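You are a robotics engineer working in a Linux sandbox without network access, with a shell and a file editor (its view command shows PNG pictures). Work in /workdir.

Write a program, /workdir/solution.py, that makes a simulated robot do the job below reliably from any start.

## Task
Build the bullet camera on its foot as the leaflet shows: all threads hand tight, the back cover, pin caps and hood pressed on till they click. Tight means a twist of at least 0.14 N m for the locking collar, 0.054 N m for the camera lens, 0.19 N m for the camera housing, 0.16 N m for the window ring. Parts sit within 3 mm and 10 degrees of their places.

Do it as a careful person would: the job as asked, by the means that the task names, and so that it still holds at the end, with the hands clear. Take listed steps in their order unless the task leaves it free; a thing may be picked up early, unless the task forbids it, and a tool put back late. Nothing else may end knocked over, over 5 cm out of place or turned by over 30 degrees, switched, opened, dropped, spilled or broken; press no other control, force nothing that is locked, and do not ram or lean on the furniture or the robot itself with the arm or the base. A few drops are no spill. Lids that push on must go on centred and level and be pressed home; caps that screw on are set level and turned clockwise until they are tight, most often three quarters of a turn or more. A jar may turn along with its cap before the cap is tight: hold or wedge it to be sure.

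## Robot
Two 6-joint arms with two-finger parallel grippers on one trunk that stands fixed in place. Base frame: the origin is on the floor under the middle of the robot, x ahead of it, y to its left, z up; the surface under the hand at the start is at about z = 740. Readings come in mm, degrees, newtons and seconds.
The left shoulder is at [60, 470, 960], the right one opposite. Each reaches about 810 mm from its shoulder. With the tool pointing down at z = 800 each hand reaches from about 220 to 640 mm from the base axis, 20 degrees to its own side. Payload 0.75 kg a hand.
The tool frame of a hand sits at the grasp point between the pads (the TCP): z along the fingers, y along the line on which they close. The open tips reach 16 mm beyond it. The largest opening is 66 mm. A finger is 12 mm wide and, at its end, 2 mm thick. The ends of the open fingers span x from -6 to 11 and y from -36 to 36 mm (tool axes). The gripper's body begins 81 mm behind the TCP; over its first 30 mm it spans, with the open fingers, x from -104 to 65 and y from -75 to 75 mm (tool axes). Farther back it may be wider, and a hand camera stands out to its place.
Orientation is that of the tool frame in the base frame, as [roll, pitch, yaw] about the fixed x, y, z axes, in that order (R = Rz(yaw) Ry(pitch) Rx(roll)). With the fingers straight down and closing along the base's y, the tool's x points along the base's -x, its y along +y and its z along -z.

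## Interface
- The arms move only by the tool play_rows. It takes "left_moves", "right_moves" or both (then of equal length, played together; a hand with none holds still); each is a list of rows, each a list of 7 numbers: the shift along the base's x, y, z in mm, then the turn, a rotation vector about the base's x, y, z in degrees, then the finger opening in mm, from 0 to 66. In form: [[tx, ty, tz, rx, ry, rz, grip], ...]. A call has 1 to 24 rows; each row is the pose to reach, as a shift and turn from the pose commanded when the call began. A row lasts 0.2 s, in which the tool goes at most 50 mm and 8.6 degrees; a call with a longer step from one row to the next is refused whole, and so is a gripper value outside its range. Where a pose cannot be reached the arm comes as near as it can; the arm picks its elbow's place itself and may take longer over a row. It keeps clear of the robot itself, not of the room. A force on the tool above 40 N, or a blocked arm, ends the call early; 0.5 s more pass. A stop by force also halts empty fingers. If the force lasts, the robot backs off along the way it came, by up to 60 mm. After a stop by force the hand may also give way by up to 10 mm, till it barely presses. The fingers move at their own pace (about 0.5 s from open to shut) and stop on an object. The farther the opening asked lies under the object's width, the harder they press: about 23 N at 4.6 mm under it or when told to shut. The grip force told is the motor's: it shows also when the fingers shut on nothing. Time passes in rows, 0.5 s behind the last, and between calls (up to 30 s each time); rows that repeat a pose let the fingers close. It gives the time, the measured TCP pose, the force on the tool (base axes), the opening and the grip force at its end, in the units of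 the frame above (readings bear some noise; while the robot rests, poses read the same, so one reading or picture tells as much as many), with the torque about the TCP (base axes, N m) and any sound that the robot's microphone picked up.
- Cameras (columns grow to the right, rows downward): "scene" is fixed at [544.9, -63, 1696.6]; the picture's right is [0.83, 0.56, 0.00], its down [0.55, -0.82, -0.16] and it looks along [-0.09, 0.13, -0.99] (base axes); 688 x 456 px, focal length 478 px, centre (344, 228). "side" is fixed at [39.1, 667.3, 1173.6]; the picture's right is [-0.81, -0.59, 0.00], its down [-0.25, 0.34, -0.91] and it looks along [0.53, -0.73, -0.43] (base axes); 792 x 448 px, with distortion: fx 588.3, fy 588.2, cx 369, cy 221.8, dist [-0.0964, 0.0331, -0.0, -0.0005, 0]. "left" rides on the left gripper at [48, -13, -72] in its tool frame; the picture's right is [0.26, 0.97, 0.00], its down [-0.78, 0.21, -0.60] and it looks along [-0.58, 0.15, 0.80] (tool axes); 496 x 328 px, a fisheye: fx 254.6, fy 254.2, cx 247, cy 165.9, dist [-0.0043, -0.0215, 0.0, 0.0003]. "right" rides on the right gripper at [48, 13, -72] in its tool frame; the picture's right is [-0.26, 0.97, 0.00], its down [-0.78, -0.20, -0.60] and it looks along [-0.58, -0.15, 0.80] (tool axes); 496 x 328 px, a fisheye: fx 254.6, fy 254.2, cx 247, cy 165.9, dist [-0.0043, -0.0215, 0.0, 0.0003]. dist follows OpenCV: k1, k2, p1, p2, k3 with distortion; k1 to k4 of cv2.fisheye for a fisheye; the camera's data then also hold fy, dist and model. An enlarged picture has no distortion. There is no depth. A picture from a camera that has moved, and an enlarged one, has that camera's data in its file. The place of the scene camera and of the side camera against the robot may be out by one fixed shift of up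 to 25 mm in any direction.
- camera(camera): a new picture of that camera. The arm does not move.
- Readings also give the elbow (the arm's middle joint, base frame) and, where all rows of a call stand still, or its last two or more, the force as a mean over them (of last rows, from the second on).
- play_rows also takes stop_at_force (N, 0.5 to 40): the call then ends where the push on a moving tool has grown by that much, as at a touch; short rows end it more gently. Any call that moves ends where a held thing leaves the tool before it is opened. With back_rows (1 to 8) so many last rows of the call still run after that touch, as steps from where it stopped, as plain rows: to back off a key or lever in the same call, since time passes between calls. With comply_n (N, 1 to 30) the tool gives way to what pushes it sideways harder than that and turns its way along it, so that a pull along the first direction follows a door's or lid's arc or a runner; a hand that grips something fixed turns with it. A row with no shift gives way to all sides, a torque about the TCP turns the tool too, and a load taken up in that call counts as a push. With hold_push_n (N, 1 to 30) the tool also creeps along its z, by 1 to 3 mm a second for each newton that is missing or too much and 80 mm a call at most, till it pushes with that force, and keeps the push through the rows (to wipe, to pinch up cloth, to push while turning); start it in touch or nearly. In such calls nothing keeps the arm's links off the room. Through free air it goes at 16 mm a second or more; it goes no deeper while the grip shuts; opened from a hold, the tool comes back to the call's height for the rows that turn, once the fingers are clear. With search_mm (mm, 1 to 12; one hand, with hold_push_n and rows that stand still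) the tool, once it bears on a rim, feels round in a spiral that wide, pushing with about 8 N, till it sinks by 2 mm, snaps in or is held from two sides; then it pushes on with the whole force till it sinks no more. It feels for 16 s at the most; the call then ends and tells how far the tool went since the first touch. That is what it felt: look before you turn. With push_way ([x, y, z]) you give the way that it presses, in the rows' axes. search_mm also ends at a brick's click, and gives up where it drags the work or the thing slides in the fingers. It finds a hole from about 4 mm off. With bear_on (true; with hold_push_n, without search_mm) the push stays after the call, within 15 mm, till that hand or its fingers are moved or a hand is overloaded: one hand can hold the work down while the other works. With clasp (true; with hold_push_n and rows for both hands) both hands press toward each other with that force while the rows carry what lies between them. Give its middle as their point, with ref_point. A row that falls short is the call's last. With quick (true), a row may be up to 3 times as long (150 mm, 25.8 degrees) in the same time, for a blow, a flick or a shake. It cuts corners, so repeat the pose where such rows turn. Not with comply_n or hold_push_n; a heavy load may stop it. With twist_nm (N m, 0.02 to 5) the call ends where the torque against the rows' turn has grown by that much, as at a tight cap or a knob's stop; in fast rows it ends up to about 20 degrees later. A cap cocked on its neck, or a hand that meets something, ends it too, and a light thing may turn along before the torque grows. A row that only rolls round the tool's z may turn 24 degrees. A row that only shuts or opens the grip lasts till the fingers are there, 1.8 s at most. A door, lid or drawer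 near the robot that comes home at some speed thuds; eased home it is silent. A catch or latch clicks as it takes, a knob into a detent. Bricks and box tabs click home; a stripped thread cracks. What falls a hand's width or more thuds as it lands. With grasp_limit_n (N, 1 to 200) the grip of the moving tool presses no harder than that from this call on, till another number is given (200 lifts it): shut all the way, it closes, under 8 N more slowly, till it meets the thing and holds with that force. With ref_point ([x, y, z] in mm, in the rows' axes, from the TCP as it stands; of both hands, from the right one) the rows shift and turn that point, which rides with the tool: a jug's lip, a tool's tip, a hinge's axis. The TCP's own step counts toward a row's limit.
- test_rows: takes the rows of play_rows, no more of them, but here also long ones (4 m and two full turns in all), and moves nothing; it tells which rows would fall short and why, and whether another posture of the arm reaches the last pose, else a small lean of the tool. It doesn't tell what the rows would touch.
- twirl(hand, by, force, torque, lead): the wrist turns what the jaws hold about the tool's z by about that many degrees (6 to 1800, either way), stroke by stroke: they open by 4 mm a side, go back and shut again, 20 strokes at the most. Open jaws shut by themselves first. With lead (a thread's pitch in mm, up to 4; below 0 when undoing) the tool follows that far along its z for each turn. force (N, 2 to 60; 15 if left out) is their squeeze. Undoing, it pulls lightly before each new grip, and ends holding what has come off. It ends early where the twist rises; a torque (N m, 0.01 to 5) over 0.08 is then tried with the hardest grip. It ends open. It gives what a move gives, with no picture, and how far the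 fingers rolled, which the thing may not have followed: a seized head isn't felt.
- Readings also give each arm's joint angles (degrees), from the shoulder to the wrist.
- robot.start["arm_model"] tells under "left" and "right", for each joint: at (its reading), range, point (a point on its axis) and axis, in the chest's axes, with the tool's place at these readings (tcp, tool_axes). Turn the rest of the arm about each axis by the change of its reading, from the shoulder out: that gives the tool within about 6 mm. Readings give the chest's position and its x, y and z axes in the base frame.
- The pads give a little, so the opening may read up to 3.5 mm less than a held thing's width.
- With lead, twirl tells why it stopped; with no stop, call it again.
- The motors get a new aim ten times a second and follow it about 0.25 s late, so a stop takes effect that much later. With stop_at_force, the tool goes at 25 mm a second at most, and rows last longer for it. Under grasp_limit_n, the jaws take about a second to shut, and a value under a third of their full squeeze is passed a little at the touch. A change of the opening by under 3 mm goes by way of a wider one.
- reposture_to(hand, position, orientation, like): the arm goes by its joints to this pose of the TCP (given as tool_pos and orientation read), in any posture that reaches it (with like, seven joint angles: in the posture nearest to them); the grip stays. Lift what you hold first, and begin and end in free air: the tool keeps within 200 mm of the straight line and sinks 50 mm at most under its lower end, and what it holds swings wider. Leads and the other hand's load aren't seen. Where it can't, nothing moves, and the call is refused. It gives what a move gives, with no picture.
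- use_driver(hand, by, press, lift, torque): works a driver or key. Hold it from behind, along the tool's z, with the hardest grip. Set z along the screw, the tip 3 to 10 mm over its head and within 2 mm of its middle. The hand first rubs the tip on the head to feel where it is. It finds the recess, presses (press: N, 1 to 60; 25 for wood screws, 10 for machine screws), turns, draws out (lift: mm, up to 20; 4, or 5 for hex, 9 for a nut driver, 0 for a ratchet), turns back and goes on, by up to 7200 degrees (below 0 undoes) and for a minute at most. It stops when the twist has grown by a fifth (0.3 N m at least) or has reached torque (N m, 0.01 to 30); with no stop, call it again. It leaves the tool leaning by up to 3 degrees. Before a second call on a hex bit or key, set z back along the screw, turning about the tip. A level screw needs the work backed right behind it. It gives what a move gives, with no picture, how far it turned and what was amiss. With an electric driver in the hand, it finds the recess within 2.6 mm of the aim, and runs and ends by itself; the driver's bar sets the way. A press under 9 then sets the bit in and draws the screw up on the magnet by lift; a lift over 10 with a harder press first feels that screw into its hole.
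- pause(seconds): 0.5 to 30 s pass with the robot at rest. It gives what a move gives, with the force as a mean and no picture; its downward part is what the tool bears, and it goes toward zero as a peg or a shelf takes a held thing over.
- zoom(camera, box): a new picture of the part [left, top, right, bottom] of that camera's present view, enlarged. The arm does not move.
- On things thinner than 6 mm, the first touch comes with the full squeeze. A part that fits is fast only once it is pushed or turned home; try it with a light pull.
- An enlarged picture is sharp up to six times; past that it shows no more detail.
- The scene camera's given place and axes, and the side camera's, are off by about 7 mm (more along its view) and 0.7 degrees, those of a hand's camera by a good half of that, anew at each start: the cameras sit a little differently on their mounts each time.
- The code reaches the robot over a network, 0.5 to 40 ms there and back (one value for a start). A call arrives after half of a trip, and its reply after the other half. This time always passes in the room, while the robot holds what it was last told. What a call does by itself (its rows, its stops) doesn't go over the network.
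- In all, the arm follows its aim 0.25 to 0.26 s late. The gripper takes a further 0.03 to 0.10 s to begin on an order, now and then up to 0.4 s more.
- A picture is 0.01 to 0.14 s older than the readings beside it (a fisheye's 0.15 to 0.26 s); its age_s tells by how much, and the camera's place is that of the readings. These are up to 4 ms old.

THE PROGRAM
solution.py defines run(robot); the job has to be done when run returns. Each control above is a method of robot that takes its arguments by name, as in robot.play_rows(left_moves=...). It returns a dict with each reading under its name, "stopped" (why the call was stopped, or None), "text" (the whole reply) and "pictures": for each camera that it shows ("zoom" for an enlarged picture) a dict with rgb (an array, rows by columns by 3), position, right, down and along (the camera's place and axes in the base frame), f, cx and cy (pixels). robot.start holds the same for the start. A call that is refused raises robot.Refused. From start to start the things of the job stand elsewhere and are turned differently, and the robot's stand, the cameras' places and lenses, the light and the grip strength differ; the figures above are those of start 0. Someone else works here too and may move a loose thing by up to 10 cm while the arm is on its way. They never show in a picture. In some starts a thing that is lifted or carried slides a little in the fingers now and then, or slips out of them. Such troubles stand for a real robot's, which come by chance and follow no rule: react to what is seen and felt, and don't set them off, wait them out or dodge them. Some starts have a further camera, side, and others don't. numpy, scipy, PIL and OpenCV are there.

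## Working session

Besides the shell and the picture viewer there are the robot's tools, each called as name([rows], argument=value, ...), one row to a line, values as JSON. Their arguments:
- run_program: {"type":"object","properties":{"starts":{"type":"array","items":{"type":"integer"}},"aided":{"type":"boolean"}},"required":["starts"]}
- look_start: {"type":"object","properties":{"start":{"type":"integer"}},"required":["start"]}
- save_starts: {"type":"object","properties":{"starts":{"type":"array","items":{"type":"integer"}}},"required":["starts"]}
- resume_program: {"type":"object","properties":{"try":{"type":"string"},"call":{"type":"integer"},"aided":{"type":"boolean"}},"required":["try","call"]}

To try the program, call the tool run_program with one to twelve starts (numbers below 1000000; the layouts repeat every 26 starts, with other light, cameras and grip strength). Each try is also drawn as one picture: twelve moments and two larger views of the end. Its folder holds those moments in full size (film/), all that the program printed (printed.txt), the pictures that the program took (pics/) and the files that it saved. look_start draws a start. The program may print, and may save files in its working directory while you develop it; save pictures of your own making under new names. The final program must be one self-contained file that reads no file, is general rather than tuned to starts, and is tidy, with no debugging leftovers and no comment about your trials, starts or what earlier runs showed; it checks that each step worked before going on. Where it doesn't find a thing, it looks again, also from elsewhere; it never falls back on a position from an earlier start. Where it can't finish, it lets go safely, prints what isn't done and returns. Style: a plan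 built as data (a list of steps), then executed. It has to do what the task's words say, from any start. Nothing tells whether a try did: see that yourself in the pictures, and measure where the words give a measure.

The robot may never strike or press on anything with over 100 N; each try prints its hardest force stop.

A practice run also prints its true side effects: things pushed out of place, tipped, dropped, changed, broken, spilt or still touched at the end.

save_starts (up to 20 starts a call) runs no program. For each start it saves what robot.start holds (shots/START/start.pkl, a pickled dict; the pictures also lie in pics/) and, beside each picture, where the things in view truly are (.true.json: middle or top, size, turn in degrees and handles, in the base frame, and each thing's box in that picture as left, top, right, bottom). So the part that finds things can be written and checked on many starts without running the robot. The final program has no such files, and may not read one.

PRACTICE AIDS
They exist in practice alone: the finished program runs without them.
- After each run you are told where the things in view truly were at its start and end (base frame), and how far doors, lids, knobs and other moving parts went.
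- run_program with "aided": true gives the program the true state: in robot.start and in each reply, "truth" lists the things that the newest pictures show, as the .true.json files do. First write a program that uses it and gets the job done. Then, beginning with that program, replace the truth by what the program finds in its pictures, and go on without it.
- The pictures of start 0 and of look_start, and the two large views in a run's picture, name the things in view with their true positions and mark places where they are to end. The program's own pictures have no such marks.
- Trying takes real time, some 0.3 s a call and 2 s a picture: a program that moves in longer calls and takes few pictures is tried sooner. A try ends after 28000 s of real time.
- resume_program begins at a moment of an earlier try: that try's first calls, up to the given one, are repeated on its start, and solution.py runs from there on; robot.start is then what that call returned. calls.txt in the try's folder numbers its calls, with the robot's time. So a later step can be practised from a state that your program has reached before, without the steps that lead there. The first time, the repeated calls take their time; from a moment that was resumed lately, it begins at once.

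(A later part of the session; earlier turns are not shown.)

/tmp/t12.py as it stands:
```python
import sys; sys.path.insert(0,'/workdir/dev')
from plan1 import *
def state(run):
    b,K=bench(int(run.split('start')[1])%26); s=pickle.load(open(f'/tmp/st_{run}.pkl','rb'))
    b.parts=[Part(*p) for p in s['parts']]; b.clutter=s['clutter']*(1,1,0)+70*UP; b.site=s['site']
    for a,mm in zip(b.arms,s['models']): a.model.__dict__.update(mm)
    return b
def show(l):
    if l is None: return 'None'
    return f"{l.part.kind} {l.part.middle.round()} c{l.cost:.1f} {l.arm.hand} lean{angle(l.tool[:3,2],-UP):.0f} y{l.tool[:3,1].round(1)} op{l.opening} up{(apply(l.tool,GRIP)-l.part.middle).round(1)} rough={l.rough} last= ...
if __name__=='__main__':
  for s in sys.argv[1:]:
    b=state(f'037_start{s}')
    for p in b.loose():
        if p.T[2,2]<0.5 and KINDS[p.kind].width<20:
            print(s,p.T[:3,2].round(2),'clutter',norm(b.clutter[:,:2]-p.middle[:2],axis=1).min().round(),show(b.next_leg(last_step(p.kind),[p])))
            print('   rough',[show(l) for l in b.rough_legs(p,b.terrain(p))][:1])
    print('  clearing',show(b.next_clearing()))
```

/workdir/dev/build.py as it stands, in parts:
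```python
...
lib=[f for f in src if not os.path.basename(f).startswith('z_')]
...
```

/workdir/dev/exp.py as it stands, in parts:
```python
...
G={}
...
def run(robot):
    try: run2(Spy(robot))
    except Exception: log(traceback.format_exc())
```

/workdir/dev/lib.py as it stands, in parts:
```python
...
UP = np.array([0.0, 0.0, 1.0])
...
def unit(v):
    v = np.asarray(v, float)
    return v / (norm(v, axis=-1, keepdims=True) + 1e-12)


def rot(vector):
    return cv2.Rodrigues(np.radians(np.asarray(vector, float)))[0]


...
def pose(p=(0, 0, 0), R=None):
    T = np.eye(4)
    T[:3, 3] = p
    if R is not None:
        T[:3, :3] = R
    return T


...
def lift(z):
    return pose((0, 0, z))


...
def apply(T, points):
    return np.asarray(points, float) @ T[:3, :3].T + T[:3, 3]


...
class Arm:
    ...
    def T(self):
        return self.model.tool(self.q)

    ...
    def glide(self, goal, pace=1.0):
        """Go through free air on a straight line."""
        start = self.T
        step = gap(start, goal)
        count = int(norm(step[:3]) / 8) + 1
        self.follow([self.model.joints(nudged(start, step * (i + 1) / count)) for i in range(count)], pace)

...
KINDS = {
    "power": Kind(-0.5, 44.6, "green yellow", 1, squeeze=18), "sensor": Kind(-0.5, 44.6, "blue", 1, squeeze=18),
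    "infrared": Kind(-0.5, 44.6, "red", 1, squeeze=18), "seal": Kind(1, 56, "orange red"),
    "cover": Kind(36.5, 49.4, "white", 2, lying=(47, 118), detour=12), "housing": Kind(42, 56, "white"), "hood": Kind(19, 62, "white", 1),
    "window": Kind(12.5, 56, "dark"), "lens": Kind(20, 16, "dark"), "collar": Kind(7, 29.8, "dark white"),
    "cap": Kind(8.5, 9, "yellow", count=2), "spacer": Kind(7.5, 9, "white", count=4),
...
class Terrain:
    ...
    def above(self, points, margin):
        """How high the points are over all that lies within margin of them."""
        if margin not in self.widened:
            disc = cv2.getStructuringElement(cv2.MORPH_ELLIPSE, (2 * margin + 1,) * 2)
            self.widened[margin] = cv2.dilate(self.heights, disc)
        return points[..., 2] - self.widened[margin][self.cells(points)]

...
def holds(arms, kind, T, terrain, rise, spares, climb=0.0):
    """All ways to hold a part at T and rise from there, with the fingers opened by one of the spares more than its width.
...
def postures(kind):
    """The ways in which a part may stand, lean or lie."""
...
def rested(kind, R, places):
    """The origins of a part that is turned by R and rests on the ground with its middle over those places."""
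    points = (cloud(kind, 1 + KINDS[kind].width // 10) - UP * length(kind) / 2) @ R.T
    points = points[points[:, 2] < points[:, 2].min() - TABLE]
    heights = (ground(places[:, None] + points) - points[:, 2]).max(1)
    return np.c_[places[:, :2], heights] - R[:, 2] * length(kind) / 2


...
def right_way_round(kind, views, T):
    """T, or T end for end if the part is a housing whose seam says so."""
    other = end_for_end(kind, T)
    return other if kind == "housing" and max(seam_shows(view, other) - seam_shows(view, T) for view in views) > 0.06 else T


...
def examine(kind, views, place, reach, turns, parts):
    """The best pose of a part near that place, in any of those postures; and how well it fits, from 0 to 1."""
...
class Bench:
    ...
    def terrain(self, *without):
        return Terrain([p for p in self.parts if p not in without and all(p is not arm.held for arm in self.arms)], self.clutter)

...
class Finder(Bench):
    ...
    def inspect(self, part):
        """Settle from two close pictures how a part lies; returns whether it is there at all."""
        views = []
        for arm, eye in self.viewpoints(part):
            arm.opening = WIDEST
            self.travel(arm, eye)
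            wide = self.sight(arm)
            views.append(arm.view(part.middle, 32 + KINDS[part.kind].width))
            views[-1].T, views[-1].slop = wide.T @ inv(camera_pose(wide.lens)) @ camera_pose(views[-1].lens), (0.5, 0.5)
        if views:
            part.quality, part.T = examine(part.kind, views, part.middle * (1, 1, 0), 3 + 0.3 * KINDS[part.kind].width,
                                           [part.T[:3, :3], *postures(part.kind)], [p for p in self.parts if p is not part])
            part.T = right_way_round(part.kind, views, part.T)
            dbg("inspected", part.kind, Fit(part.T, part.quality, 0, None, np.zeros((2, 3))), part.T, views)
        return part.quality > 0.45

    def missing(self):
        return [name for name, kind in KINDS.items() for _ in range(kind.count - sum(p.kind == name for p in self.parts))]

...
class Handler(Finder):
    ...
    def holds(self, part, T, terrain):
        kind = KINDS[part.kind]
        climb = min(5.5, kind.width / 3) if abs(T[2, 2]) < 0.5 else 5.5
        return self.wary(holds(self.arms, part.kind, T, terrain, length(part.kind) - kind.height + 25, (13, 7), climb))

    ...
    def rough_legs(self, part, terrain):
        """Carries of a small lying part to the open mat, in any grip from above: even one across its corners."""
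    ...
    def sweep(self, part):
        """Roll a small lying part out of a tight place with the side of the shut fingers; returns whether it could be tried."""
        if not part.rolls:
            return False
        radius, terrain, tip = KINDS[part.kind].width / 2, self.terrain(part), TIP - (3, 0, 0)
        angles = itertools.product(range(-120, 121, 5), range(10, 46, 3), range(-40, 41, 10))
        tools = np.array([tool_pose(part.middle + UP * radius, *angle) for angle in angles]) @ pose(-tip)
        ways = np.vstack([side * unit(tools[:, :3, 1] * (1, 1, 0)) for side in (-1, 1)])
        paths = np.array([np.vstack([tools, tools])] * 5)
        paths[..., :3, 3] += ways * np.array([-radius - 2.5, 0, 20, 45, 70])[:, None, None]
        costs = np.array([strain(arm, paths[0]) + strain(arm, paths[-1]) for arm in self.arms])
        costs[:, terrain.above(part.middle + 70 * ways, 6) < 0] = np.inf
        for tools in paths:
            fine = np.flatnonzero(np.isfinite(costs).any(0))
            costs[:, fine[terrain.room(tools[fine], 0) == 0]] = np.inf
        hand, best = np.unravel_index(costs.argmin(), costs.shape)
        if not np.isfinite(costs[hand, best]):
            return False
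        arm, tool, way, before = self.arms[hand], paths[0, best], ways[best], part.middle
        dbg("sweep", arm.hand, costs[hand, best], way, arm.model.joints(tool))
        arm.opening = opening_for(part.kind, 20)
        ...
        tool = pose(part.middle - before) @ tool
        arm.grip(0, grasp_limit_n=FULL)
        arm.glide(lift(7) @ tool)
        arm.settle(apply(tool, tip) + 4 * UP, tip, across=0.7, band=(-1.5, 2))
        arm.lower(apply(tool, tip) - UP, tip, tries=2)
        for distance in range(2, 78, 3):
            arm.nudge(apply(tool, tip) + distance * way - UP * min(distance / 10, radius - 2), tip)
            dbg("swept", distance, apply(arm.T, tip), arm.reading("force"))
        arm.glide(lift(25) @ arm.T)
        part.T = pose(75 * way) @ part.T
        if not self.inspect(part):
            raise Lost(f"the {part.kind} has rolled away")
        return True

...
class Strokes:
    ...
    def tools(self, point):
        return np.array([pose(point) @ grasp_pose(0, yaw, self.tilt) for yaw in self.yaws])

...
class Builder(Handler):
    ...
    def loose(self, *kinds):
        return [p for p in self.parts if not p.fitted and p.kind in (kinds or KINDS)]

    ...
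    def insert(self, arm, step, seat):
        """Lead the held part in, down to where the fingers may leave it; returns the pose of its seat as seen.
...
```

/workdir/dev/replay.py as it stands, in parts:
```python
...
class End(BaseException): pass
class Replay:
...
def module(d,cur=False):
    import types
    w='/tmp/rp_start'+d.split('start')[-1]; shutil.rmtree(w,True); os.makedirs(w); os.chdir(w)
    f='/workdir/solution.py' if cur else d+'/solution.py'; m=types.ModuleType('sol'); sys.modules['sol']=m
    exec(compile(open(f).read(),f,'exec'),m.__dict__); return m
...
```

```bash
cd /workdir && cat src/i_bench.py src/j_planning.py
```

```text
# ---------------------------------------------------------------- what lies on the table

@dataclass(frozen=True)
class Kind:
    height: float                           # where on its axis the fingers take it
    width: float                            # how wide it is there
    colours: str
    symmetry: int = 0                       # in how many turns it fits; 0 for any
    count: int = 1
    lying: tuple = (90,)                    # how far it is tilted when it has fallen over
    detour: float = 5                       # what it costs to stand it down on the way
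    squeeze: float = FULL                   # how hard it is held; a thin board that is squeezed too hard tips over

    @property
    def shades(self):
        return [COLOURS.index(name) for name in self.colours.split()]


KINDS = {
    "power": Kind(-0.5, 44.6, "green yellow", 1, squeeze=18), "sensor": Kind(-0.5, 44.6, "blue", 1, squeeze=18),
    "infrared": Kind(-0.5, 44.6, "red", 1, squeeze=18), "seal": Kind(1, 56, "orange red"),
    "cover": Kind(36.5, 49.4, "white", 2, lying=(47, 118), detour=12), "housing": Kind(42, 56, "white"), "hood": Kind(19, 62, "white", 1),
    "window": Kind(12.5, 56, "dark"), "lens": Kind(20, 16, "dark"), "collar": Kind(7, 29.8, "dark white"),
    "cap": Kind(8.5, 9, "yellow", count=2), "spacer": Kind(7.5, 9, "white", count=4),
}


@dataclass(eq=False)
class Part:
    kind: str
    T: np.ndarray
    fitted: bool = False
    quality: float = 1.0                    # how well the pictures bore out its pose

    @property
    def shape(self):
        return SHAPES[self.kind]

    @property
    def points(self):
        return apply(self.T, cloud(self.kind))

    @property
    def middle(self):
        return apply(self.T, UP * length(self.kind) / 2)

    @property
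    def rolls(self):
        """Whether it is a small part that lies on its side."""
        return KINDS[self.kind].width < 20 and abs(self.T[2, 2]) < 0.5

    @property
    def on_stand(self):
        return self.kind in STANDS and norm(gap(self.T, pose(STANDS[self.kind]))) < 2.5


@functools.lru_cache(None)
def landmarks(stocked):
    """The mat and its fixtures, with those kinds of parts on their stands."""
    shape = Shape().include(SHAPES["kit"], pose()).include(SHAPES["foot"], pose())
    for kind in stocked:
        shape.include(SHAPES[kind], pose(STANDS[kind]))
    return shape


@functools.lru_cache(None)
def cloud(kind, step=1.2):
    return SHAPES[kind].surface(step, slice(1, None) if kind == "kit" else slice(None))


def length(kind):
    return cloud(kind)[:, 2].max()


def ground(points, margin=0):
    """The height of the mat or the table at those points."""
    lows, highs = np.transpose(MAT)
    return np.where(((lows - margin < points[..., :2]) & (points[..., :2] < highs + margin)).all(-1), 0.0, TABLE)


class Terrain:
    """The height of everything on the table, on a 1 mm grid in the kit's frame."""

    CORNER, SIZE = np.array([-420, -620]), np.array([800, 1240])
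    MARGINS = (1, 3, 6, 12)

    def __init__(self, parts, clutter=None):
        self.heights = np.full(self.SIZE, TABLE, np.float32)
        for corner in itertools.product((0, 1), (0, 1), [0]) if clutter is not None else ():
            self.heights[self.cells(clutter + corner)] = clutter[:, 2]
        (x0, y0), (x1, y1) = np.transpose(MAT) - self.CORNER
        self.heights[x0:x1 + 1, y0:y1 + 1] = 0
        for points in [cloud("kit"), cloud("stands")] + [part.points for part in parts]:
            np.maximum.at(self.heights, self.cells(points), points[:, 2])
        self.widened = {}

    def cells(self, points):
        cells = np.clip(np.rint(points[..., :2] - self.CORNER).astype(int), 0, self.SIZE - 1)
        return cells[..., 0], cells[..., 1]

    def above(self, points, margin):
        """How high the points are over all that lies within margin of them."""
        if margin not in self.widened:
            disc = cv2.getStructuringElement(cv2.MORPH_ELLIPSE, (2 * margin + 1,) * 2)
            self.widened[margin] = cv2.dilate(self.heights, disc)
        return points[..., 2] - self.widened[margin][self.cells(points)]

    def room(self, poses, opening):
        """For each tool pose: the widest of the margins that the gripper keeps, or 0."""
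        fingers, body = (apply_all(poses, points) for points in gripper_points(opening))
        room = np.zeros(len(poses))
        for margin in self.MARGINS:
            wide = max(6, margin)
            free = (self.above(fingers, margin).min(1) > 0.4) & (self.above(body, wide).min(1) > 2 + margin / 2)
            room[free] = margin
        return room
# ---------------------------------------------------------------- choosing grasps

# Grasps form a table. Its columns go round the part's axis; its rows are tilts of a grip on the sides, then two grips on the ends.
TILTS, YAWS = np.arange(-55, 126, 5), np.arange(0, 360, 10)
TURNS = np.array([[grasp_pose(0, yaw, tilt) for yaw in YAWS] for tilt in TILTS])
END_GRIPS = np.array([[tool_pose((0, 0, 0), yaw, 90, roll) @ pose(-GRIP) for yaw in YAWS] for roll in (-90, 90)])


def strain(arm, poses):
    """How awkward tool poses are for an arm; infinite where it cannot take them."""
    q = arm.model.joints(poses)
    spare = np.minimum(q - LOWEST, HIGHEST - q)
    clear = (apply_all(forward(q, arm.side)[0], GRIPPER_CORE)[..., ::2] > TRUNK).any(-1).all(-1)
    cost = (np.maximum(1 - spare / (18, 20, 29, 66, 21, 26), 0) ** 2 * (2, 3, 4.2, 3.5, 3, 2.5)).sum(-1)
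    cost += (q[..., 3] / 70) ** 2 + 1.5 * np.maximum(2.5 - spare[..., 1], 0) ** 2
    return np.where((spare > 0).all(-1) & clear, cost, np.inf)


def within_limits(arm, poses, grace):
    q = arm.model.joints(poses)
    return ((q > LOWEST - grace) & (q < HIGHEST + (grace, 1, grace, grace, grace, grace))).all()


def opening_for(kind, spare=13):
    return int(min(WIDEST, round(KINDS[kind].width + spare)))


def leeway(kind, T, poses):
    """How far back from those poses the fingers come and go, if the part at T nearly fills them."""
    return unit(np.cross(T[:3, 2], poses[..., :3, 1])) * 22 * (KINDS[kind].width > WIDEST - 6)


@dataclass
class Holds:
    """The table of grasps of a part in one pose: each arm's cost, the tool's pose, the width gripped and the opening."""
    costs: np.ndarray
    poses: np.ndarray
    widths: np.ndarray
    openings: np.ndarray


def holds(arms, kind, T, terrain, rise, spares, climb=0.0):
    """All ways to hold a part at T and rise from there, with the fingers opened by one of the spares more than its width.

    To clear the terrain, they may take it up to climb higher.
    """
    poses = np.vstack([T @ lift(KINDS[kind].height) @ TURNS, T @ lift(length(kind) / 2) @ END_GRIPS])
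    widths = np.r_[np.full(len(TURNS), KINDS[kind].width), np.full(len(END_GRIPS), length(kind))][:, None] + 0 * YAWS
    lean = np.degrees(np.arccos(np.clip(-poses[..., 2, 2], -1, 1)))
    costs = np.array([np.maximum(strain(arm, poses), 0.5 * strain(arm, lift(rise) @ poses)) for arm in arms])
    costs += np.where(lean < 58, (lean / 38) ** 2 + 6 * poses[..., 2, 1] ** 2, np.inf)
    costs[:, len(TURNS):] += 1 if KINDS[kind].width < 20 else np.inf
    best, openings, climbs = np.full(lean.shape, np.inf), 0 * widths, np.zeros((*lean.shape, 3))
    for (i, spare), width in itertools.product(enumerate(spares), np.unique(widths)):
        cells = np.nonzero(np.isfinite(costs).any(0) & (widths == width) & (best > 3 * i))
        opening, tools = int(min(WIDEST, round(width + spare))), poses[cells]
        fingers = apply_all(tools, gripper_points(opening)[0])
        up = np.clip(1.4 - terrain.above(fingers, 1).min(1), 0, climb)
        shifts = 0.7 * up[:, None] * tools[:, :3, 2] * (1, 1, 0) * (T[2, 2] > 0.9)
        shifts[:, 2] = up = np.clip(1.4 - terrain.above(fingers + shifts[:, None], 1).min(1), 0, climb)
        tools[:, :3, 3] += shifts
        room = terrain.room(tools, opening)
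        if leeway(kind, T, tools).any():
            tools[:, :3, 3] += leeway(kind, T, tools)
            room = np.minimum(room, terrain.room(tools, opening))
        extra = np.where(room > 0, np.interp(room, Terrain.MARGINS, (6, 2, 0.6, 0)), np.inf) + 3 * i + (up / 3) ** 2
        better = extra < best[cells]
        cells = tuple(index[better] for index in cells)
        best[cells], openings[cells], climbs[cells] = extra[better], opening, shifts[better]
    poses[..., :3, 3] += climbs
    return Holds(costs + best, poses, widths, openings)


def cheapest_leg(start, end, symmetry):
    """The best way to carry between two cost tables: its cost, the grasp, and its yaw at the end."""
    period = len(YAWS) // symmetry if symmetry else 1
    ends = end.reshape(*end.shape[:2], -1, period)
    total = start + np.tile(ends.min(2), len(YAWS) // period)
    arm, tilt, yaw = np.unravel_index(total.argmin(), total.shape)
    return total[arm, tilt, yaw], (arm, tilt, yaw), ends[arm, tilt, :, yaw % period].argmin() * period + yaw % period


def within_reach(arm, T):
    """T, drawn in towards the shoulder if the arm would be stretched too far."""
    for _ in range(40):
        if arm.model.joints(T)[2] > LOWEST[2] + 1:
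            break
        T = pose(4 * unit((arm.model.base - T)[:3, 3] * (1, 1, 0))) @ T
    return T


def route(arm, goal, terrain, load):
    """Joint readings along the lowest way to a tool pose that passes well over everything."""
    points = np.vstack([*gripper_points(int(arm.opening)), load])[::3]
    ends = arm.T, goal
    for level in np.arange(min(T[2, 3] for T in ends), 300, 20):
        rises = [max(least, level - T[2, 3]) for least, T in zip((0, 12), ends)]
        ups = [[arm.model.joints(within_reach(arm, lift(z) @ T)) for z in np.linspace(0, rise, int(rise / 15) + 2)]
               for rise, T in zip(rises, ends)]
        swept = apply_all(arm.model.tool(np.linspace(ups[0][-1], ups[1][-1], 16)), points)
        away = max(norm(swept[0, :, :2] - swept[-1, :, :2], axis=1))
        if away < 8 or terrain.above(swept, 12).min() > 14:
            break
    return ups[0][1:] + ups[1][::-1]


def clearance(arm, path, other, poses):
    """How near one arm comes to the other, each at any of its list of joint readings."""
    return cdist(arm.skeleton(np.array(path)).reshape(-1, 3), other.skeleton(np.array(poses)).reshape(-1, 3)).min()


def eye_pose(arm, point, distance, yaw, dip, tilt):
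    """The tool's pose from which its camera sees the point, looking towards yaw and down by dip."""
    T = tool_pose((0, 0, 0), yaw, tilt)
    return pose(point - distance * rot(UP * yaw) @ rot((0, dip, 0))[:, 0] - apply(T, arm.model.mount[:3, 3])) @ T


def heading(arm, point):
    return np.degrees(np.arctan2(*(point - arm.model.base[:3, 3])[1::-1]))
```

```bash
cd /workdir && cat src/j_seeing.py; cat dev/replay.py; tail -5 runs/041_start70/calls.txt | cut -c1-150
```

```text
# ---------------------------------------------------------------- finding the kit and its parts

def find_mat(views):
    """The kit's pose in the base frame: where the mat's outline takes in most blue and least wood; or None."""
    xs, ys = np.meshgrid(np.arange(0, 1100, 5), np.arange(-800, 800, 5), indexing="ij")
    points, votes = np.dstack([xs, ys, 0 * xs + 750]), np.zeros(xs.shape, np.float32)
    for view in views:
        pixels = view.pixels(points)
        r, g, b = np.moveaxis(view.sample(view.rgb, pixels) + 10.0, -1, 0)
        votes += view.within(pixels) * (1.0 * ((b > 1.3 * r) & (b > 1.1 * g) & (b > 80)) - ((r > 1.3 * b) & (r > 90)))
    options = []
    for yaw in range(-40, 41, 2):
        local = (np.dstack(np.meshgrid(*[np.arange(-400, 401, 5)] * 2, [0], indexing="ij")) @ rot(UP * yaw)).T
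        inside = np.all([(low < v) & (v < high) for v, (low, high) in zip(local, MAT)], 0).T
        scores = cv2.filter2D(votes, -1, inside.astype(np.float32), borderType=cv2.BORDER_CONSTANT)
        options.append((scores.max() - 2 * abs(yaw), yaw, scores.argmax()))
    score, yaw, cell = max(options)
    return pose(points.reshape(-1, 3)[cell]) @ turn(z=yaw) if score > 2000 else None


GRID = np.stack(np.meshgrid(np.arange(-276, 232, 2.0), np.arange(-470, 472, 2.0), 0, indexing="ij"), -1)[:, :, 0]
FIXTURES = (np.abs(GRID[..., 0] + 35) > 225) | np.any([(np.abs(GRID[..., :2] - at) < half).all(-1) for at, half, _ in NESTS], 0)

CLUTTER = 70, 52, 36                        # how high other things are taken to be: as a rule, and where they hem in a part


def disc(radius):
    return cv2.getStructuringElement(cv2.MORPH_ELLIPSE, (2 * int(radius / 2) + 1,) * 2)


def colour_shares(views, height):
    """For each place of the grid, at that height over the ground: the share of the pictures that show each colour."""
    points = GRID + UP * (ground(GRID) + height)[..., None]
    votes = np.zeros((*GRID.shape[:2], len(COLOURS)), np.float32)
    for view in views:
        shown = cv2.resize(np.uint8(view.shows(points[1::3, 1::3])), GRID.shape[1::-1], interpolation=cv2.INTER_NEAREST)
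        pixels = view.pixels(points)
        i, j = np.nonzero(cv2.erode(shown, disc(4)) & view.within(pixels))
        u, v = np.rint(pixels[i, j]).astype(int).T
        votes[i, j, view.colours[v, u]] += (200 / norm(points[i, j] - view.T[:3, 3], axis=1)) ** 2
    return votes / (votes.sum(2, keepdims=True) + 0.05)


def find_clutter(shares, parts, size):
    """Where things of over that size, which are no parts, stand beside the mat."""
    bare = cv2.blur(shares[..., COLOURS.index("wood")], (3, 3)) > 0.3
    other = ~bare & (ground(GRID, 8) < 0) & (GRID[..., 0] > MAT[0][0] - 30) & ~footprints(parts, 8)
    return cv2.morphologyEx(np.uint8(other), cv2.MORPH_OPEN, disc(size / 2)) > 0


def footprints(parts, margin):
    covered = np.zeros(GRID.shape[:2], np.uint8)
    for part in parts:
        cv2.fillConvexPoly(covered, cv2.convexHull(np.int32(np.rint((part.points - GRID[0, 0])[::7, 1::-1] / 2))), 1)
    return cv2.dilate(covered, disc(margin)) > 0


def seeds(kind, shares, taken):
    """The likeliest places for a part: blobs of its colours that do not run on to both sides."""
    radius, scores = KINDS[kind].width / 2, []
    shades = KINDS[kind].shades + [COLOURS.index("dark")] * (kind in ("housing", "hood"))
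    steps = [np.rint(rot(UP * a)[:2, 0] * (radius + 2)).astype(int) for a in range(0, 180, 30)]
    for layer in shares[:1 + (length(kind) > 15) + (length(kind) > 40)]:
        own = cv2.filter2D(layer[..., shades].sum(2) * ~taken, -1, np.float32(disc(radius) / disc(radius).sum()))
        beside = [np.minimum(np.roll(own, step, (0, 1)), np.roll(own, -step, (0, 1))) for step in steps]
        scores.append(own - np.max(beside, 0))
    scores = np.max(scores, 0) * ~taken
    peaks = np.nonzero((scores >= cv2.dilate(scores, disc(0.6 * radius + 6))) & (scores > 0.08))
    return GRID[peaks][np.argsort(-scores[peaks])]


def postures(kind):
    """The ways in which a part may stand, lean or lie."""
    rings = [(0, 1), (12, 8), (24, 12), (36, 16), (48, 16), (KINDS[kind].lying[-1], 20)]
    if KINDS[kind].width < 20:
        rings = [(0, 1), (25, 6), (90, 9)] if kind == "spacer" else [(0, 1), (25, 6), (90, 18), (180, 1)]
    return [rot(UP * (180 if kind == "spacer" and tilt == 90 else 360) * i / count) @ rot((0, tilt, 0))
            for tilt, count in rings for i in range(count)]


def rested(kind, R, places):
    """The origins of a part that is turned by R and rests on the ground with its middle over those places."""
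    points = (cloud(kind, 1 + KINDS[kind].width // 10) - UP * length(kind) / 2) @ R.T
    points = points[points[:, 2] < points[:, 2].min() - TABLE]
    heights = (ground(places[:, None] + points) - points[:, 2]).max(1)
    return np.c_[places[:, :2], heights] - R[:, 2] * length(kind) / 2


def match(kind, views, R, origins, others, blur, handicaps=0.0):
    """Of the poses with these origins, the one whose edges best suit the pictures; and its score."""
    T, scores, total = pose(origins.mean(0), R), np.zeros(len(origins)), 0.3
    middle = R[:, 2] * length(kind) / 2
    for view in views:
        points, tangents, _ = view.edges_of(SHAPES[kind], T, others)
        if len(points) >= 10:
            some = slice(None, None, len(points) // 80 + 1)
            pixels, normals = view.normals(apply(T, points[some]), tangents[some] @ R.T)
            shifts = view.pixels(origins + middle) - view.pixels(T[:3, 3] + middle)
            scores += edge_scores(view, pixels, normals, shifts, blur)
            total += 1
    scores = scores / total - handicaps
    return scores.max(), pose(origins[scores.argmax()], R)


def colour_share(kind, views, T):
    """How much of the part's shape at T has the part's colours in the pictures."""
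    points = cloud(kind, 1 + KINDS[kind].width // 10)
    points = apply(T, points + (2 if KINDS[kind].width < 20 else 0.8) * unit(UP * length(kind) / 2 - points))
    hits = []
    for view in views:
        u, v = np.rint(view.pixels(points[view.shows(points)])).astype(int).T
        hits += list(np.isin(view.colours[v, u], KINDS[kind].shades))
    return np.mean(hits) if hits else 0.0


def hole_turn(kind, view, T):
    """How far a board at T has to be turned to put its holes where the picture has them, with nothing beside them."""
    yaws, scores = np.arange(-90, 90, 3), []
    for P in (T @ turn(z=yaw) for yaw in yaws):
        points, tangents, _ = view.edges_of(HOLES, P, [(SHAPES[kind], P)])
        pixels, normals = view.normals(apply(P, points), tangents @ P[:3, :3].T)
        scores.append(len(points) and edge_scores(view, pixels, normals, np.mgrid[-1:2, -1:2].reshape(2, -1).T, 3).max())
    beside = np.max([np.roll(scores, i) for i in (-8, -7, -6, 6, 7, 8)], 0)
    return yaws[np.argmax(scores - 0.7 * beside - 0.08 * (np.abs(yaws) > 4))]


def polish(kind, views, T, shift, tilt, others, search=0):
    """Fit a part from T, which is that far out in place and tilt; returns how well it fits, from 0 to 1, and its pose."""
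    shape, symmetry, near = SHAPES[kind], KINDS[kind].symmetry, views[0].lens.get("model") != "fisheye"
    middle = pose(apply(T, UP * length(kind) / 2))
    sigma = spread((*shift, 0.01, 0.01, 0.01), T, middle) + spread((0, 0, 0, tilt, tilt, 6 if symmetry else 0), T, pose(middle[:3, 3], T[:3, :3]))
    found = fit(shape, views, T, sigma, search, others, reaches=(8, 6, 4, 3, 2, 2)[0 if near else 1:])
    if symmetry:
        if kind in BOARDS:
            yaw = hole_turn(kind, views[0], found.T) if near else 0
        else:
            yaw = max(range(0, 360 // symmetry, 10),
                      key=lambda yaw: match(kind, views, found.T[:3, :3] @ rot(UP * yaw), found.T[None, :3, 3], others, 1.5)[0])
        found = fit(shape, views, found.T @ turn(z=yaw), sigma, 0, others, reaches=(4, 3, 2, 2))
    return found.share * min(1.0, (0.55 if near else 0.25) + colour_share(kind, views, found.T)), found.T


def held_pose(kind, views, T, pads, others):
    """Fit a part that was last known at T, and may have slid between the pads or turned about them."""
    small = KINDS[kind].width < 10          # little shows of its tilt

    def settled(start):
        sigma = spread((1.5, 0.4, 1.5, 2.5 if kind in BOARDS else 1, 1 if small else 3, 1), start, pads)
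        found = fit(SHAPES[kind], views, start, sigma, 0, others, reaches=(7, 5, 4, 3, 2.5, 2))
        step = gap(pads, found.T @ inv(T) @ pads)
        return found.share - 0.008 * norm(step[:3]) - (0.012 if small else 0.003) * norm(step[3:]), found

    results = [settled(T)]
    if results[0][0] < 0.8:
        ticks, options = np.arange(-7, 7.1, 0.7), []
        slides = np.array([(x, y, z) for x in ticks for y in (-0.6, 0, 0.6) for z in ticks if np.hypot(x, z) < 8])
        pivots = [a * pads[:3, 1] for a in (0, -5, 5, -10, 10, -16, 16, -23, 23, -30, 30)]
        pivots += [a * np.cross(pads[:3, 1], T[:3, 2]) for a in (-5, 5, -10, 10) if kind in BOARDS]
        for pivot in pivots:
            P = nudged(pads, np.r_[0, 0, 0, pivot]) @ inv(pads) @ T
            handicaps = 0.004 * norm(slides, axis=1) + 0.001 * norm(pivot)
            options.append(match(kind, views, P[:3, :3], P[:3, 3] + slides @ pads[:3, :3].T, others, 5, handicaps))
        results += [settled(P) for _, P in options[:1] + sorted(options[1:], key=lambda option: -option[0])[:3]]
    return max(results, key=lambda result: result[0])[1]


def end_for_end(kind, T):
    return T @ lift(length(kind)) @ turn(x=180)


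def seam_shows(view, T):
    """How much darker than the wall beside it the line is where the seam of a housing at T would run."""
    out = np.array([rot(UP * a)[:, 0] for a in range(0, 360, 5)])
    points = apply(T, 28 * out[:, None] + UP * (SEAM + np.arange(-4, 4.1, 0.25))[:, None])
    seen = view.shows(points[:, 16]) & ((unit(view.T[:3, 3] - points[:, 16]) * (out @ T[:3, :3].T)).sum(1) > 0.35)
    if seen.sum() < 3:
        return 0.0
    light = np.log(view.sample(view.rgb, view.pixels(points[seen])).mean(2) + 10).mean(0)
    return (np.minimum(light[:-12], light[12:]) - light[6:-6]).max()


def right_way_round(kind, views, T):
    """T, or T end for end if the part is a housing whose seam says so."""
    other = end_for_end(kind, T)
    return other if kind == "housing" and max(seam_shows(view, other) - seam_shows(view, T) for view in views) > 0.06 else T


def nearest_views(views, kind, place):
    """The five pictures that show a part at that place best."""
    around = place * (1, 1, 0) + UP * ground(place) + np.vstack([cloud(kind, 12), UP])
    return sorted(views, key=lambda view: -view.shows(around).mean() ** 2 * view.scale(place))[:5]


def examine(kind, views, place, reach, turns, parts):
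    """The best pose of a part near that place, in any of those postures; and how well it fits, from 0 to 1."""
    ticks = np.arange(-reach, reach + 0.1, 0.8 + reach / 12)
    places = place + np.array([(x, y, 0) for x in ticks for y in ticks if np.hypot(x, y) <= reach + 1])
    views = nearest_views(views, kind, place)
    others = [(p.shape, p.T) for p in parts if norm(p.middle - place) < 90] + [(SHAPES["kit"], pose())] * bool(ground(place, -10))
    blur = float(np.clip(np.round(1.2 * views[0].scale(place)), 2, 5))
    options = sorted((match(kind, views[:4], R, rested(kind, R, places), (), blur) for R in turns), key=lambda o: -o[0])
    results = [(0.0, options[0][1])]
    flipped = [(score, end_for_end(kind, T)) for score, T in options[:2] if kind in ("cap", "lens") and T[2, 2] < 0.5]
    for score, T in options[:4] + flipped:
        if score > 0.17:
            quality, free = polish(kind, views, T, (3, 3, 1.5), 5, others)
            results.append((quality - 0.05 * (1 + (KINDS[kind].width < 20) + (free[2, 2] < -0.5)), free))
            for start in (T, free):
                if angle(start[:3, 2], UP) < 5 + 150 / KINDS[kind].width:
                    level = swing(start[:3, 2], UP) @ start[:3, :3]
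                    origin = rested(kind, level, apply(start, [UP * length(kind) / 2]))[0]
                    results.append(polish(kind, views, pose(origin, level), (2, 2, 0.2), 0, others))
    quality, T = max(results, key=lambda result: result[0])
    witnesses = sum(view.shows(apply(T, [UP * length(kind) / 2]))[0] for view in views)
    return quality * (1 if witnesses > 1 else 0.72), T


def find_parts(views, parts, kinds, mistaken):
    """Look for one more part for each of the kinds listed; returns those that were found, and the clutter."""
    shares = [colour_shares(views, height) for height in (5, 15, 32)]
    kinds, found = list(kinds), []
    for small, thorough in itertools.product((False, True), repeat=2):
        for kind in KINDS:
            if kind in kinds and small == (KINDS[kind].width < 20):
                known = parts + found
                clutter = np.uint8(find_clutter(shares[0], known, 60 if small else 120))
                taken = FIXTURES | footprints(known, 4) | (cv2.dilate(clutter, disc(6)) > 0)
                places = seeds(kind, shares, taken)[:(4 if thorough else 8) + 4 * kinds.count(kind)]
                turns = postures(kind)[:None if thorough else 1]
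                reach = 4 + 0.35 * KINDS[kind].width
                results = [examine(kind, views, place, reach, turns, known) for place in places]
                for quality, T in sorted(results, key=lambda result: -result[0]):
                    part = Part(kind, T, quality=quality)
                    apart = all(cdist(part.points[::9], p.points[::9]).min() > 0.5 and norm(p.middle - part.middle) > 8 for p in parts + found)
                    apart &= all(p.kind != kind or norm((p.middle - part.middle)[:2]) > 10 for p in mistaken)
                    if kind in kinds and quality > (0.35 if thorough else 0.7) and apart:
                        kinds.remove(kind)
                        found.append(part)
    return found, GRID[find_clutter(shares[0], parts + found, 60)] + UP * CLUTTER[0]
"""replay.py RUNDIR [cur] : run that try's solution (or the present one) on its recorded replies, in /tmp/rp_startN"""
import sys,os,pickle,glob,cv2,shutil
class End(BaseException): pass
class Replay:
    class Refused(Exception): pass
    def __init__(s,d,hook=None):
        s.d=d; s.calls=[]; s.i=0; s.hook=hook
        with open(d+'/calls.pkl','rb') as h:
            while True:
                try: s.calls.append(pickle.load(h))
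                except EOFError: break
        s.files=[f for f in sorted(glob.glob(d+'/pics/*.png'),key=lambda f:int(os.path.basename(f).split('_')[0])) if '/000_' not in f]
        s.start=s.fill(0,pickle.load(open(d+'/start.pkl','rb')))
    def fill(s,n,r):
        r=dict(r); r['pictures']={c:dict(p) for c,p in r['pictures'].items()}
        for c,p in r['pictures'].items():
            f=s.files.pop(0) if n else f'{s.d}/pics/000_{c}.png'; assert c in f,(n,c,f); p['rgb']=cv2.imread(f)[...,::-1].copy()
        return r
    def __getattr__(s,name):
        def call(**kw):
            if s.i>=len(s.calls): raise End('end of record')
            n,nm,k,r=s.calls[s.i]; s.i+=1
            if nm!=name: raise End(f'call {n}: {name} instead of {nm}')
            if s.hook: s.hook(n)
            return s.fill(n,r)
        return call
def module(d,cur=False):
    import types
    w='/tmp/rp_start'+d.split('start')[-1]; shutil.rmtree(w,True); os.makedirs(w); os.chdir(w)
    f='/workdir/solution.py' if cur else d+'/solution.py'; m=types.ModuleType('sol'); sys.modules['sol']=m
    exec(compile(open(f).read(),f,'exec'),m.__dict__); return m
if __name__=='__main__':
    d='/workdir/runs/'+sys.argv[1]; m=module(d,len(sys.argv)>2)
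    try: m.run(Replay(d))
    except End as e: print(e)
168 244.7 s zoom
169 247.8 s play_rows
170 248.5 s play_rows
171 248.6 s camera
172 248.7 s zoom
```

View /workdir/runs/041_start70/v012_inspected.jpg

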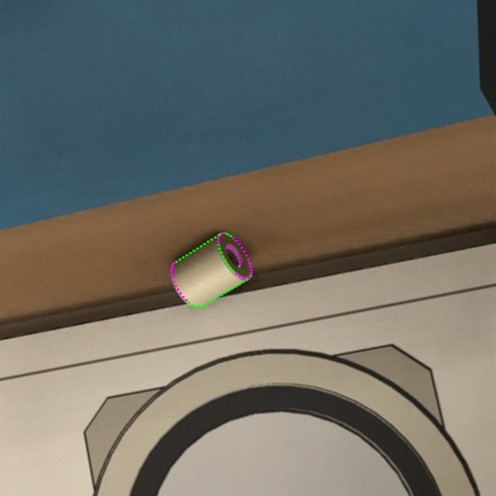

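```bash
cd /workdir && cat > /tmp/rs2.py <<'E'
import sys,re; sys.path.insert(0,'/workdir/dev')
import replay,pickle,numpy as np
d='/workdir/runs/'+sys.argv[1]; N=int(sys.argv[2]); m=replay.module(d)
def hook(n):
    if n==N:
        b=m.G['b']
        pickle.dump(dict(parts=[(p.kind,p.T,p.fitted) for p in b.parts],clutter=b.clutter,site=b.site,models=[dict(a.model.__dict__) for a in b.arms]),open(f'/tmp/st_{sys.argv[1]}.pkl','wb'))
        raise replay.End('saved')
try: m.run(replay.Replay(d,hook))
except replay.End as e: print(e)
E
time python /tmp/rs2.py 041_start70 172
cat > /tmp/t13.py <<'E'
import sys; sys.path.insert(0,'/tmp')
from t12 import *
b=state('041_start70')
p=[p for p in b.parts if p.rolls][0]
c=b.clutter; print('clutter min x near', [ (y,c[(abs(c[:,1]-y)<3)&(c[:,0]>100),0].min()) for y in (20,-20,-60,-100)])
b.clutter[:,2]=36
for y in (0,-15,-30,-45,-60,-80):
    row=[]
    for x in (120,127,134):
        cs=[]
        for yaw in (0,-30,-60,30):
            R=rot(UP*yaw)@rot((0,90,0)); p.T=pose(rested('spacer',R,np.array([[x,y,0.]]))[0],R)
            t=b.terrain(p); h=b.holds(p,p.T,t).costs.min(); r=min([l.cost-20 for l in b.rough_legs(p,t)])
            cs.append('%4.1f/%4.1f'%(h,r))
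        row.append(' '.join(cs))
    print(y,' | '.join(row),flush=True)
E
time python /tmp/t13.py
```

```text
saved
real	0m49.193s
user	0m48.229s
sys	0m0.960s
Traceback (most recent call last):
  File "/tmp/t13.py", line 4, in <module>
    p=[p for p in b.parts if p.rolls][0]
                             ^^^^^^^
  File "/workdir/dev/lib.py", line 1094, in rolls
    return KINDS[self.kind].width < 20 and abs(self.T[2, 2]) < 0.5
           ~~~~~^^^^^^^^^^^
KeyError: 'foot'

real	0m0.518s
user	0m0.653s
sys	0m0.061s
```

```bash
cd /workdir && sed -i 's/p for p in b.parts if p.rolls/p for p in b.loose() if p.rolls/' /tmp/t13.py && time python /tmp/t13.py
```

```text
clutter min x near [(20, np.float64(148.0)), (-20, np.float64(146.0)), (-60, np.float64(144.0)), (-100, np.float64(144.0))]
0  inf/ inf  inf/ inf  inf/ inf  inf/ inf |  inf/18.4  inf/18.4  inf/18.4  inf/18.4 |  inf/ inf  inf/ inf 19.1/ inf  inf/ inf
-15  inf/ inf  inf/ inf  inf/ inf  inf/ inf | 16.7/16.1  inf/16.1  inf/16.1 12.2/16.1 |  inf/16.2  inf/16.2 15.1/16.2  inf/16.2
-30  inf/ inf  inf/ inf  inf/ inf  inf/ inf |  7.0/ 9.6  inf/ 9.6 20.7/ 9.6  9.7/ 9.6 | 10.3/11.7  inf/11.7 14.9/11.7  inf/11.7
-45 11.2/ inf  inf/ inf  inf/ inf  inf/ inf |  5.3/ 7.1  inf/ 7.1 14.2/ 7.1  9.3/ 7.1 | 10.7/10.2  inf/10.2  inf/10.2  inf/10.2
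-60 10.0/11.6  inf/11.6  inf/11.6  inf/11.6 |  4.4/ 6.5 19.4/ 6.5 13.3/ 6.5  9.0/ 6.5 | 10.2/ 7.5  inf/ 7.5  inf/ 7.5  inf/ 7.5
-80  9.1/10.2  inf/10.2  inf/10.2  inf/10.2 |  3.4/ 5.0 13.6/ 5.0 12.7/ 5.0  8.8/ 5.0 |  9.3/ 6.5  inf/ 6.5  inf/ 6.5  inf/ 6.5
real	0m43.133s
user	0m41.494s
sys	0m1.815s
```

```bash
cd /workdir && cat > /tmp/e1.py <<'E'
import sys; sys.path.insert(0,'dev'); from ed import *
f='src/k3_handling.py'
sub(f,'''        ways = np.vstack([side * unit(tools[:, :3, 1] * (1, 1, 0)) for side in (-1, 1)])
        paths = np.array([np.vstack([tools, tools])] * 5)
''','''        ways = np.vstack([unit(tools[:, :3, 1] * (1, 1, 0)) @ rot(UP * yaw) for yaw in (-7, 7, 173, 187)])
        paths = np.array([np.vstack([tools] * 4)] * 5)
''')
sub(f,'''        costs[:, terrain.above(part.middle + 70 * ways, 6) < 0] = np.inf
''','''        for margin, cost in ((6, np.inf), (12, 2), (16, 2)):
            costs[:, terrain.above(part.middle + 70 * ways, margin) < 0] += cost
''')
sub(f,'''        arm.glide(lift(25) @ arm.T)
        part.T = pose(75 * way) @ part.T
''','''        part.T = pose((apply(arm.T, tip) + radius * way - part.middle) * (1, 1, 0)) @ part.T
        arm.glide(lift(25) @ arm.T)
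''')
f='src/k2_finding.py'
sub(f,'''        if views:
            part.quality, part.T = examine(part.kind, views, part.middle * (1, 1, 0), 3 + 0.3 * KINDS[part.kind].width,
                                           [part.T[:3, :3], *postures(part.kind)], [p for p in self.parts if p is not part])
            part.T = right_way_round(part.kind, views, part.T)
''','''        if views:
            turns, others = [part.T[:3, :3], *postures(part.kind)], [p for p in self.parts if p is not part]
            strays = [10 * rot(UP * yaw)[:, 0] for yaw in range(0, 360, 60) if part.rolls]
            for place in (part.middle + [0 * UP, *strays]) * (1, 1, 0):
                part.quality, T = examine(part.kind, views, place, 3 + 0.3 * KINDS[part.kind].width, turns, others)
                if part.quality > 0.45:
                    break
            part.T = right_way_round(part.kind, views, T)
''')
E
python /tmp/e1.py && python dev/build.py && cat > /tmp/t14.py <<'E'
import sys,time; sys.path.insert(0,'/tmp')
from t12 import *
import lib
b=state('041_start70')
p=[p for p in b.loose() if p.rolls][0]
b.clutter[:,2]=36
R=rot((0,90,0)); p.T=pose(rested('spacer',R,np.array([[120.5,16.5,0.]]))[0],R)
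def dbg(*a):
    print(a); raise SystemExit(time.time()-t0)
lib.dbg=dbg; t0=time.time()
print(b.sweep(p))
E
python /tmp/t14.py
```

```text
('sweep', 'right', np.float64(7.430996810517803), array([ 0.11, -0.99,  0.  ]), array([34.1 , 65.94, 47.57, 16.28, 22.58, 12.36]))0.9830524921417236
```

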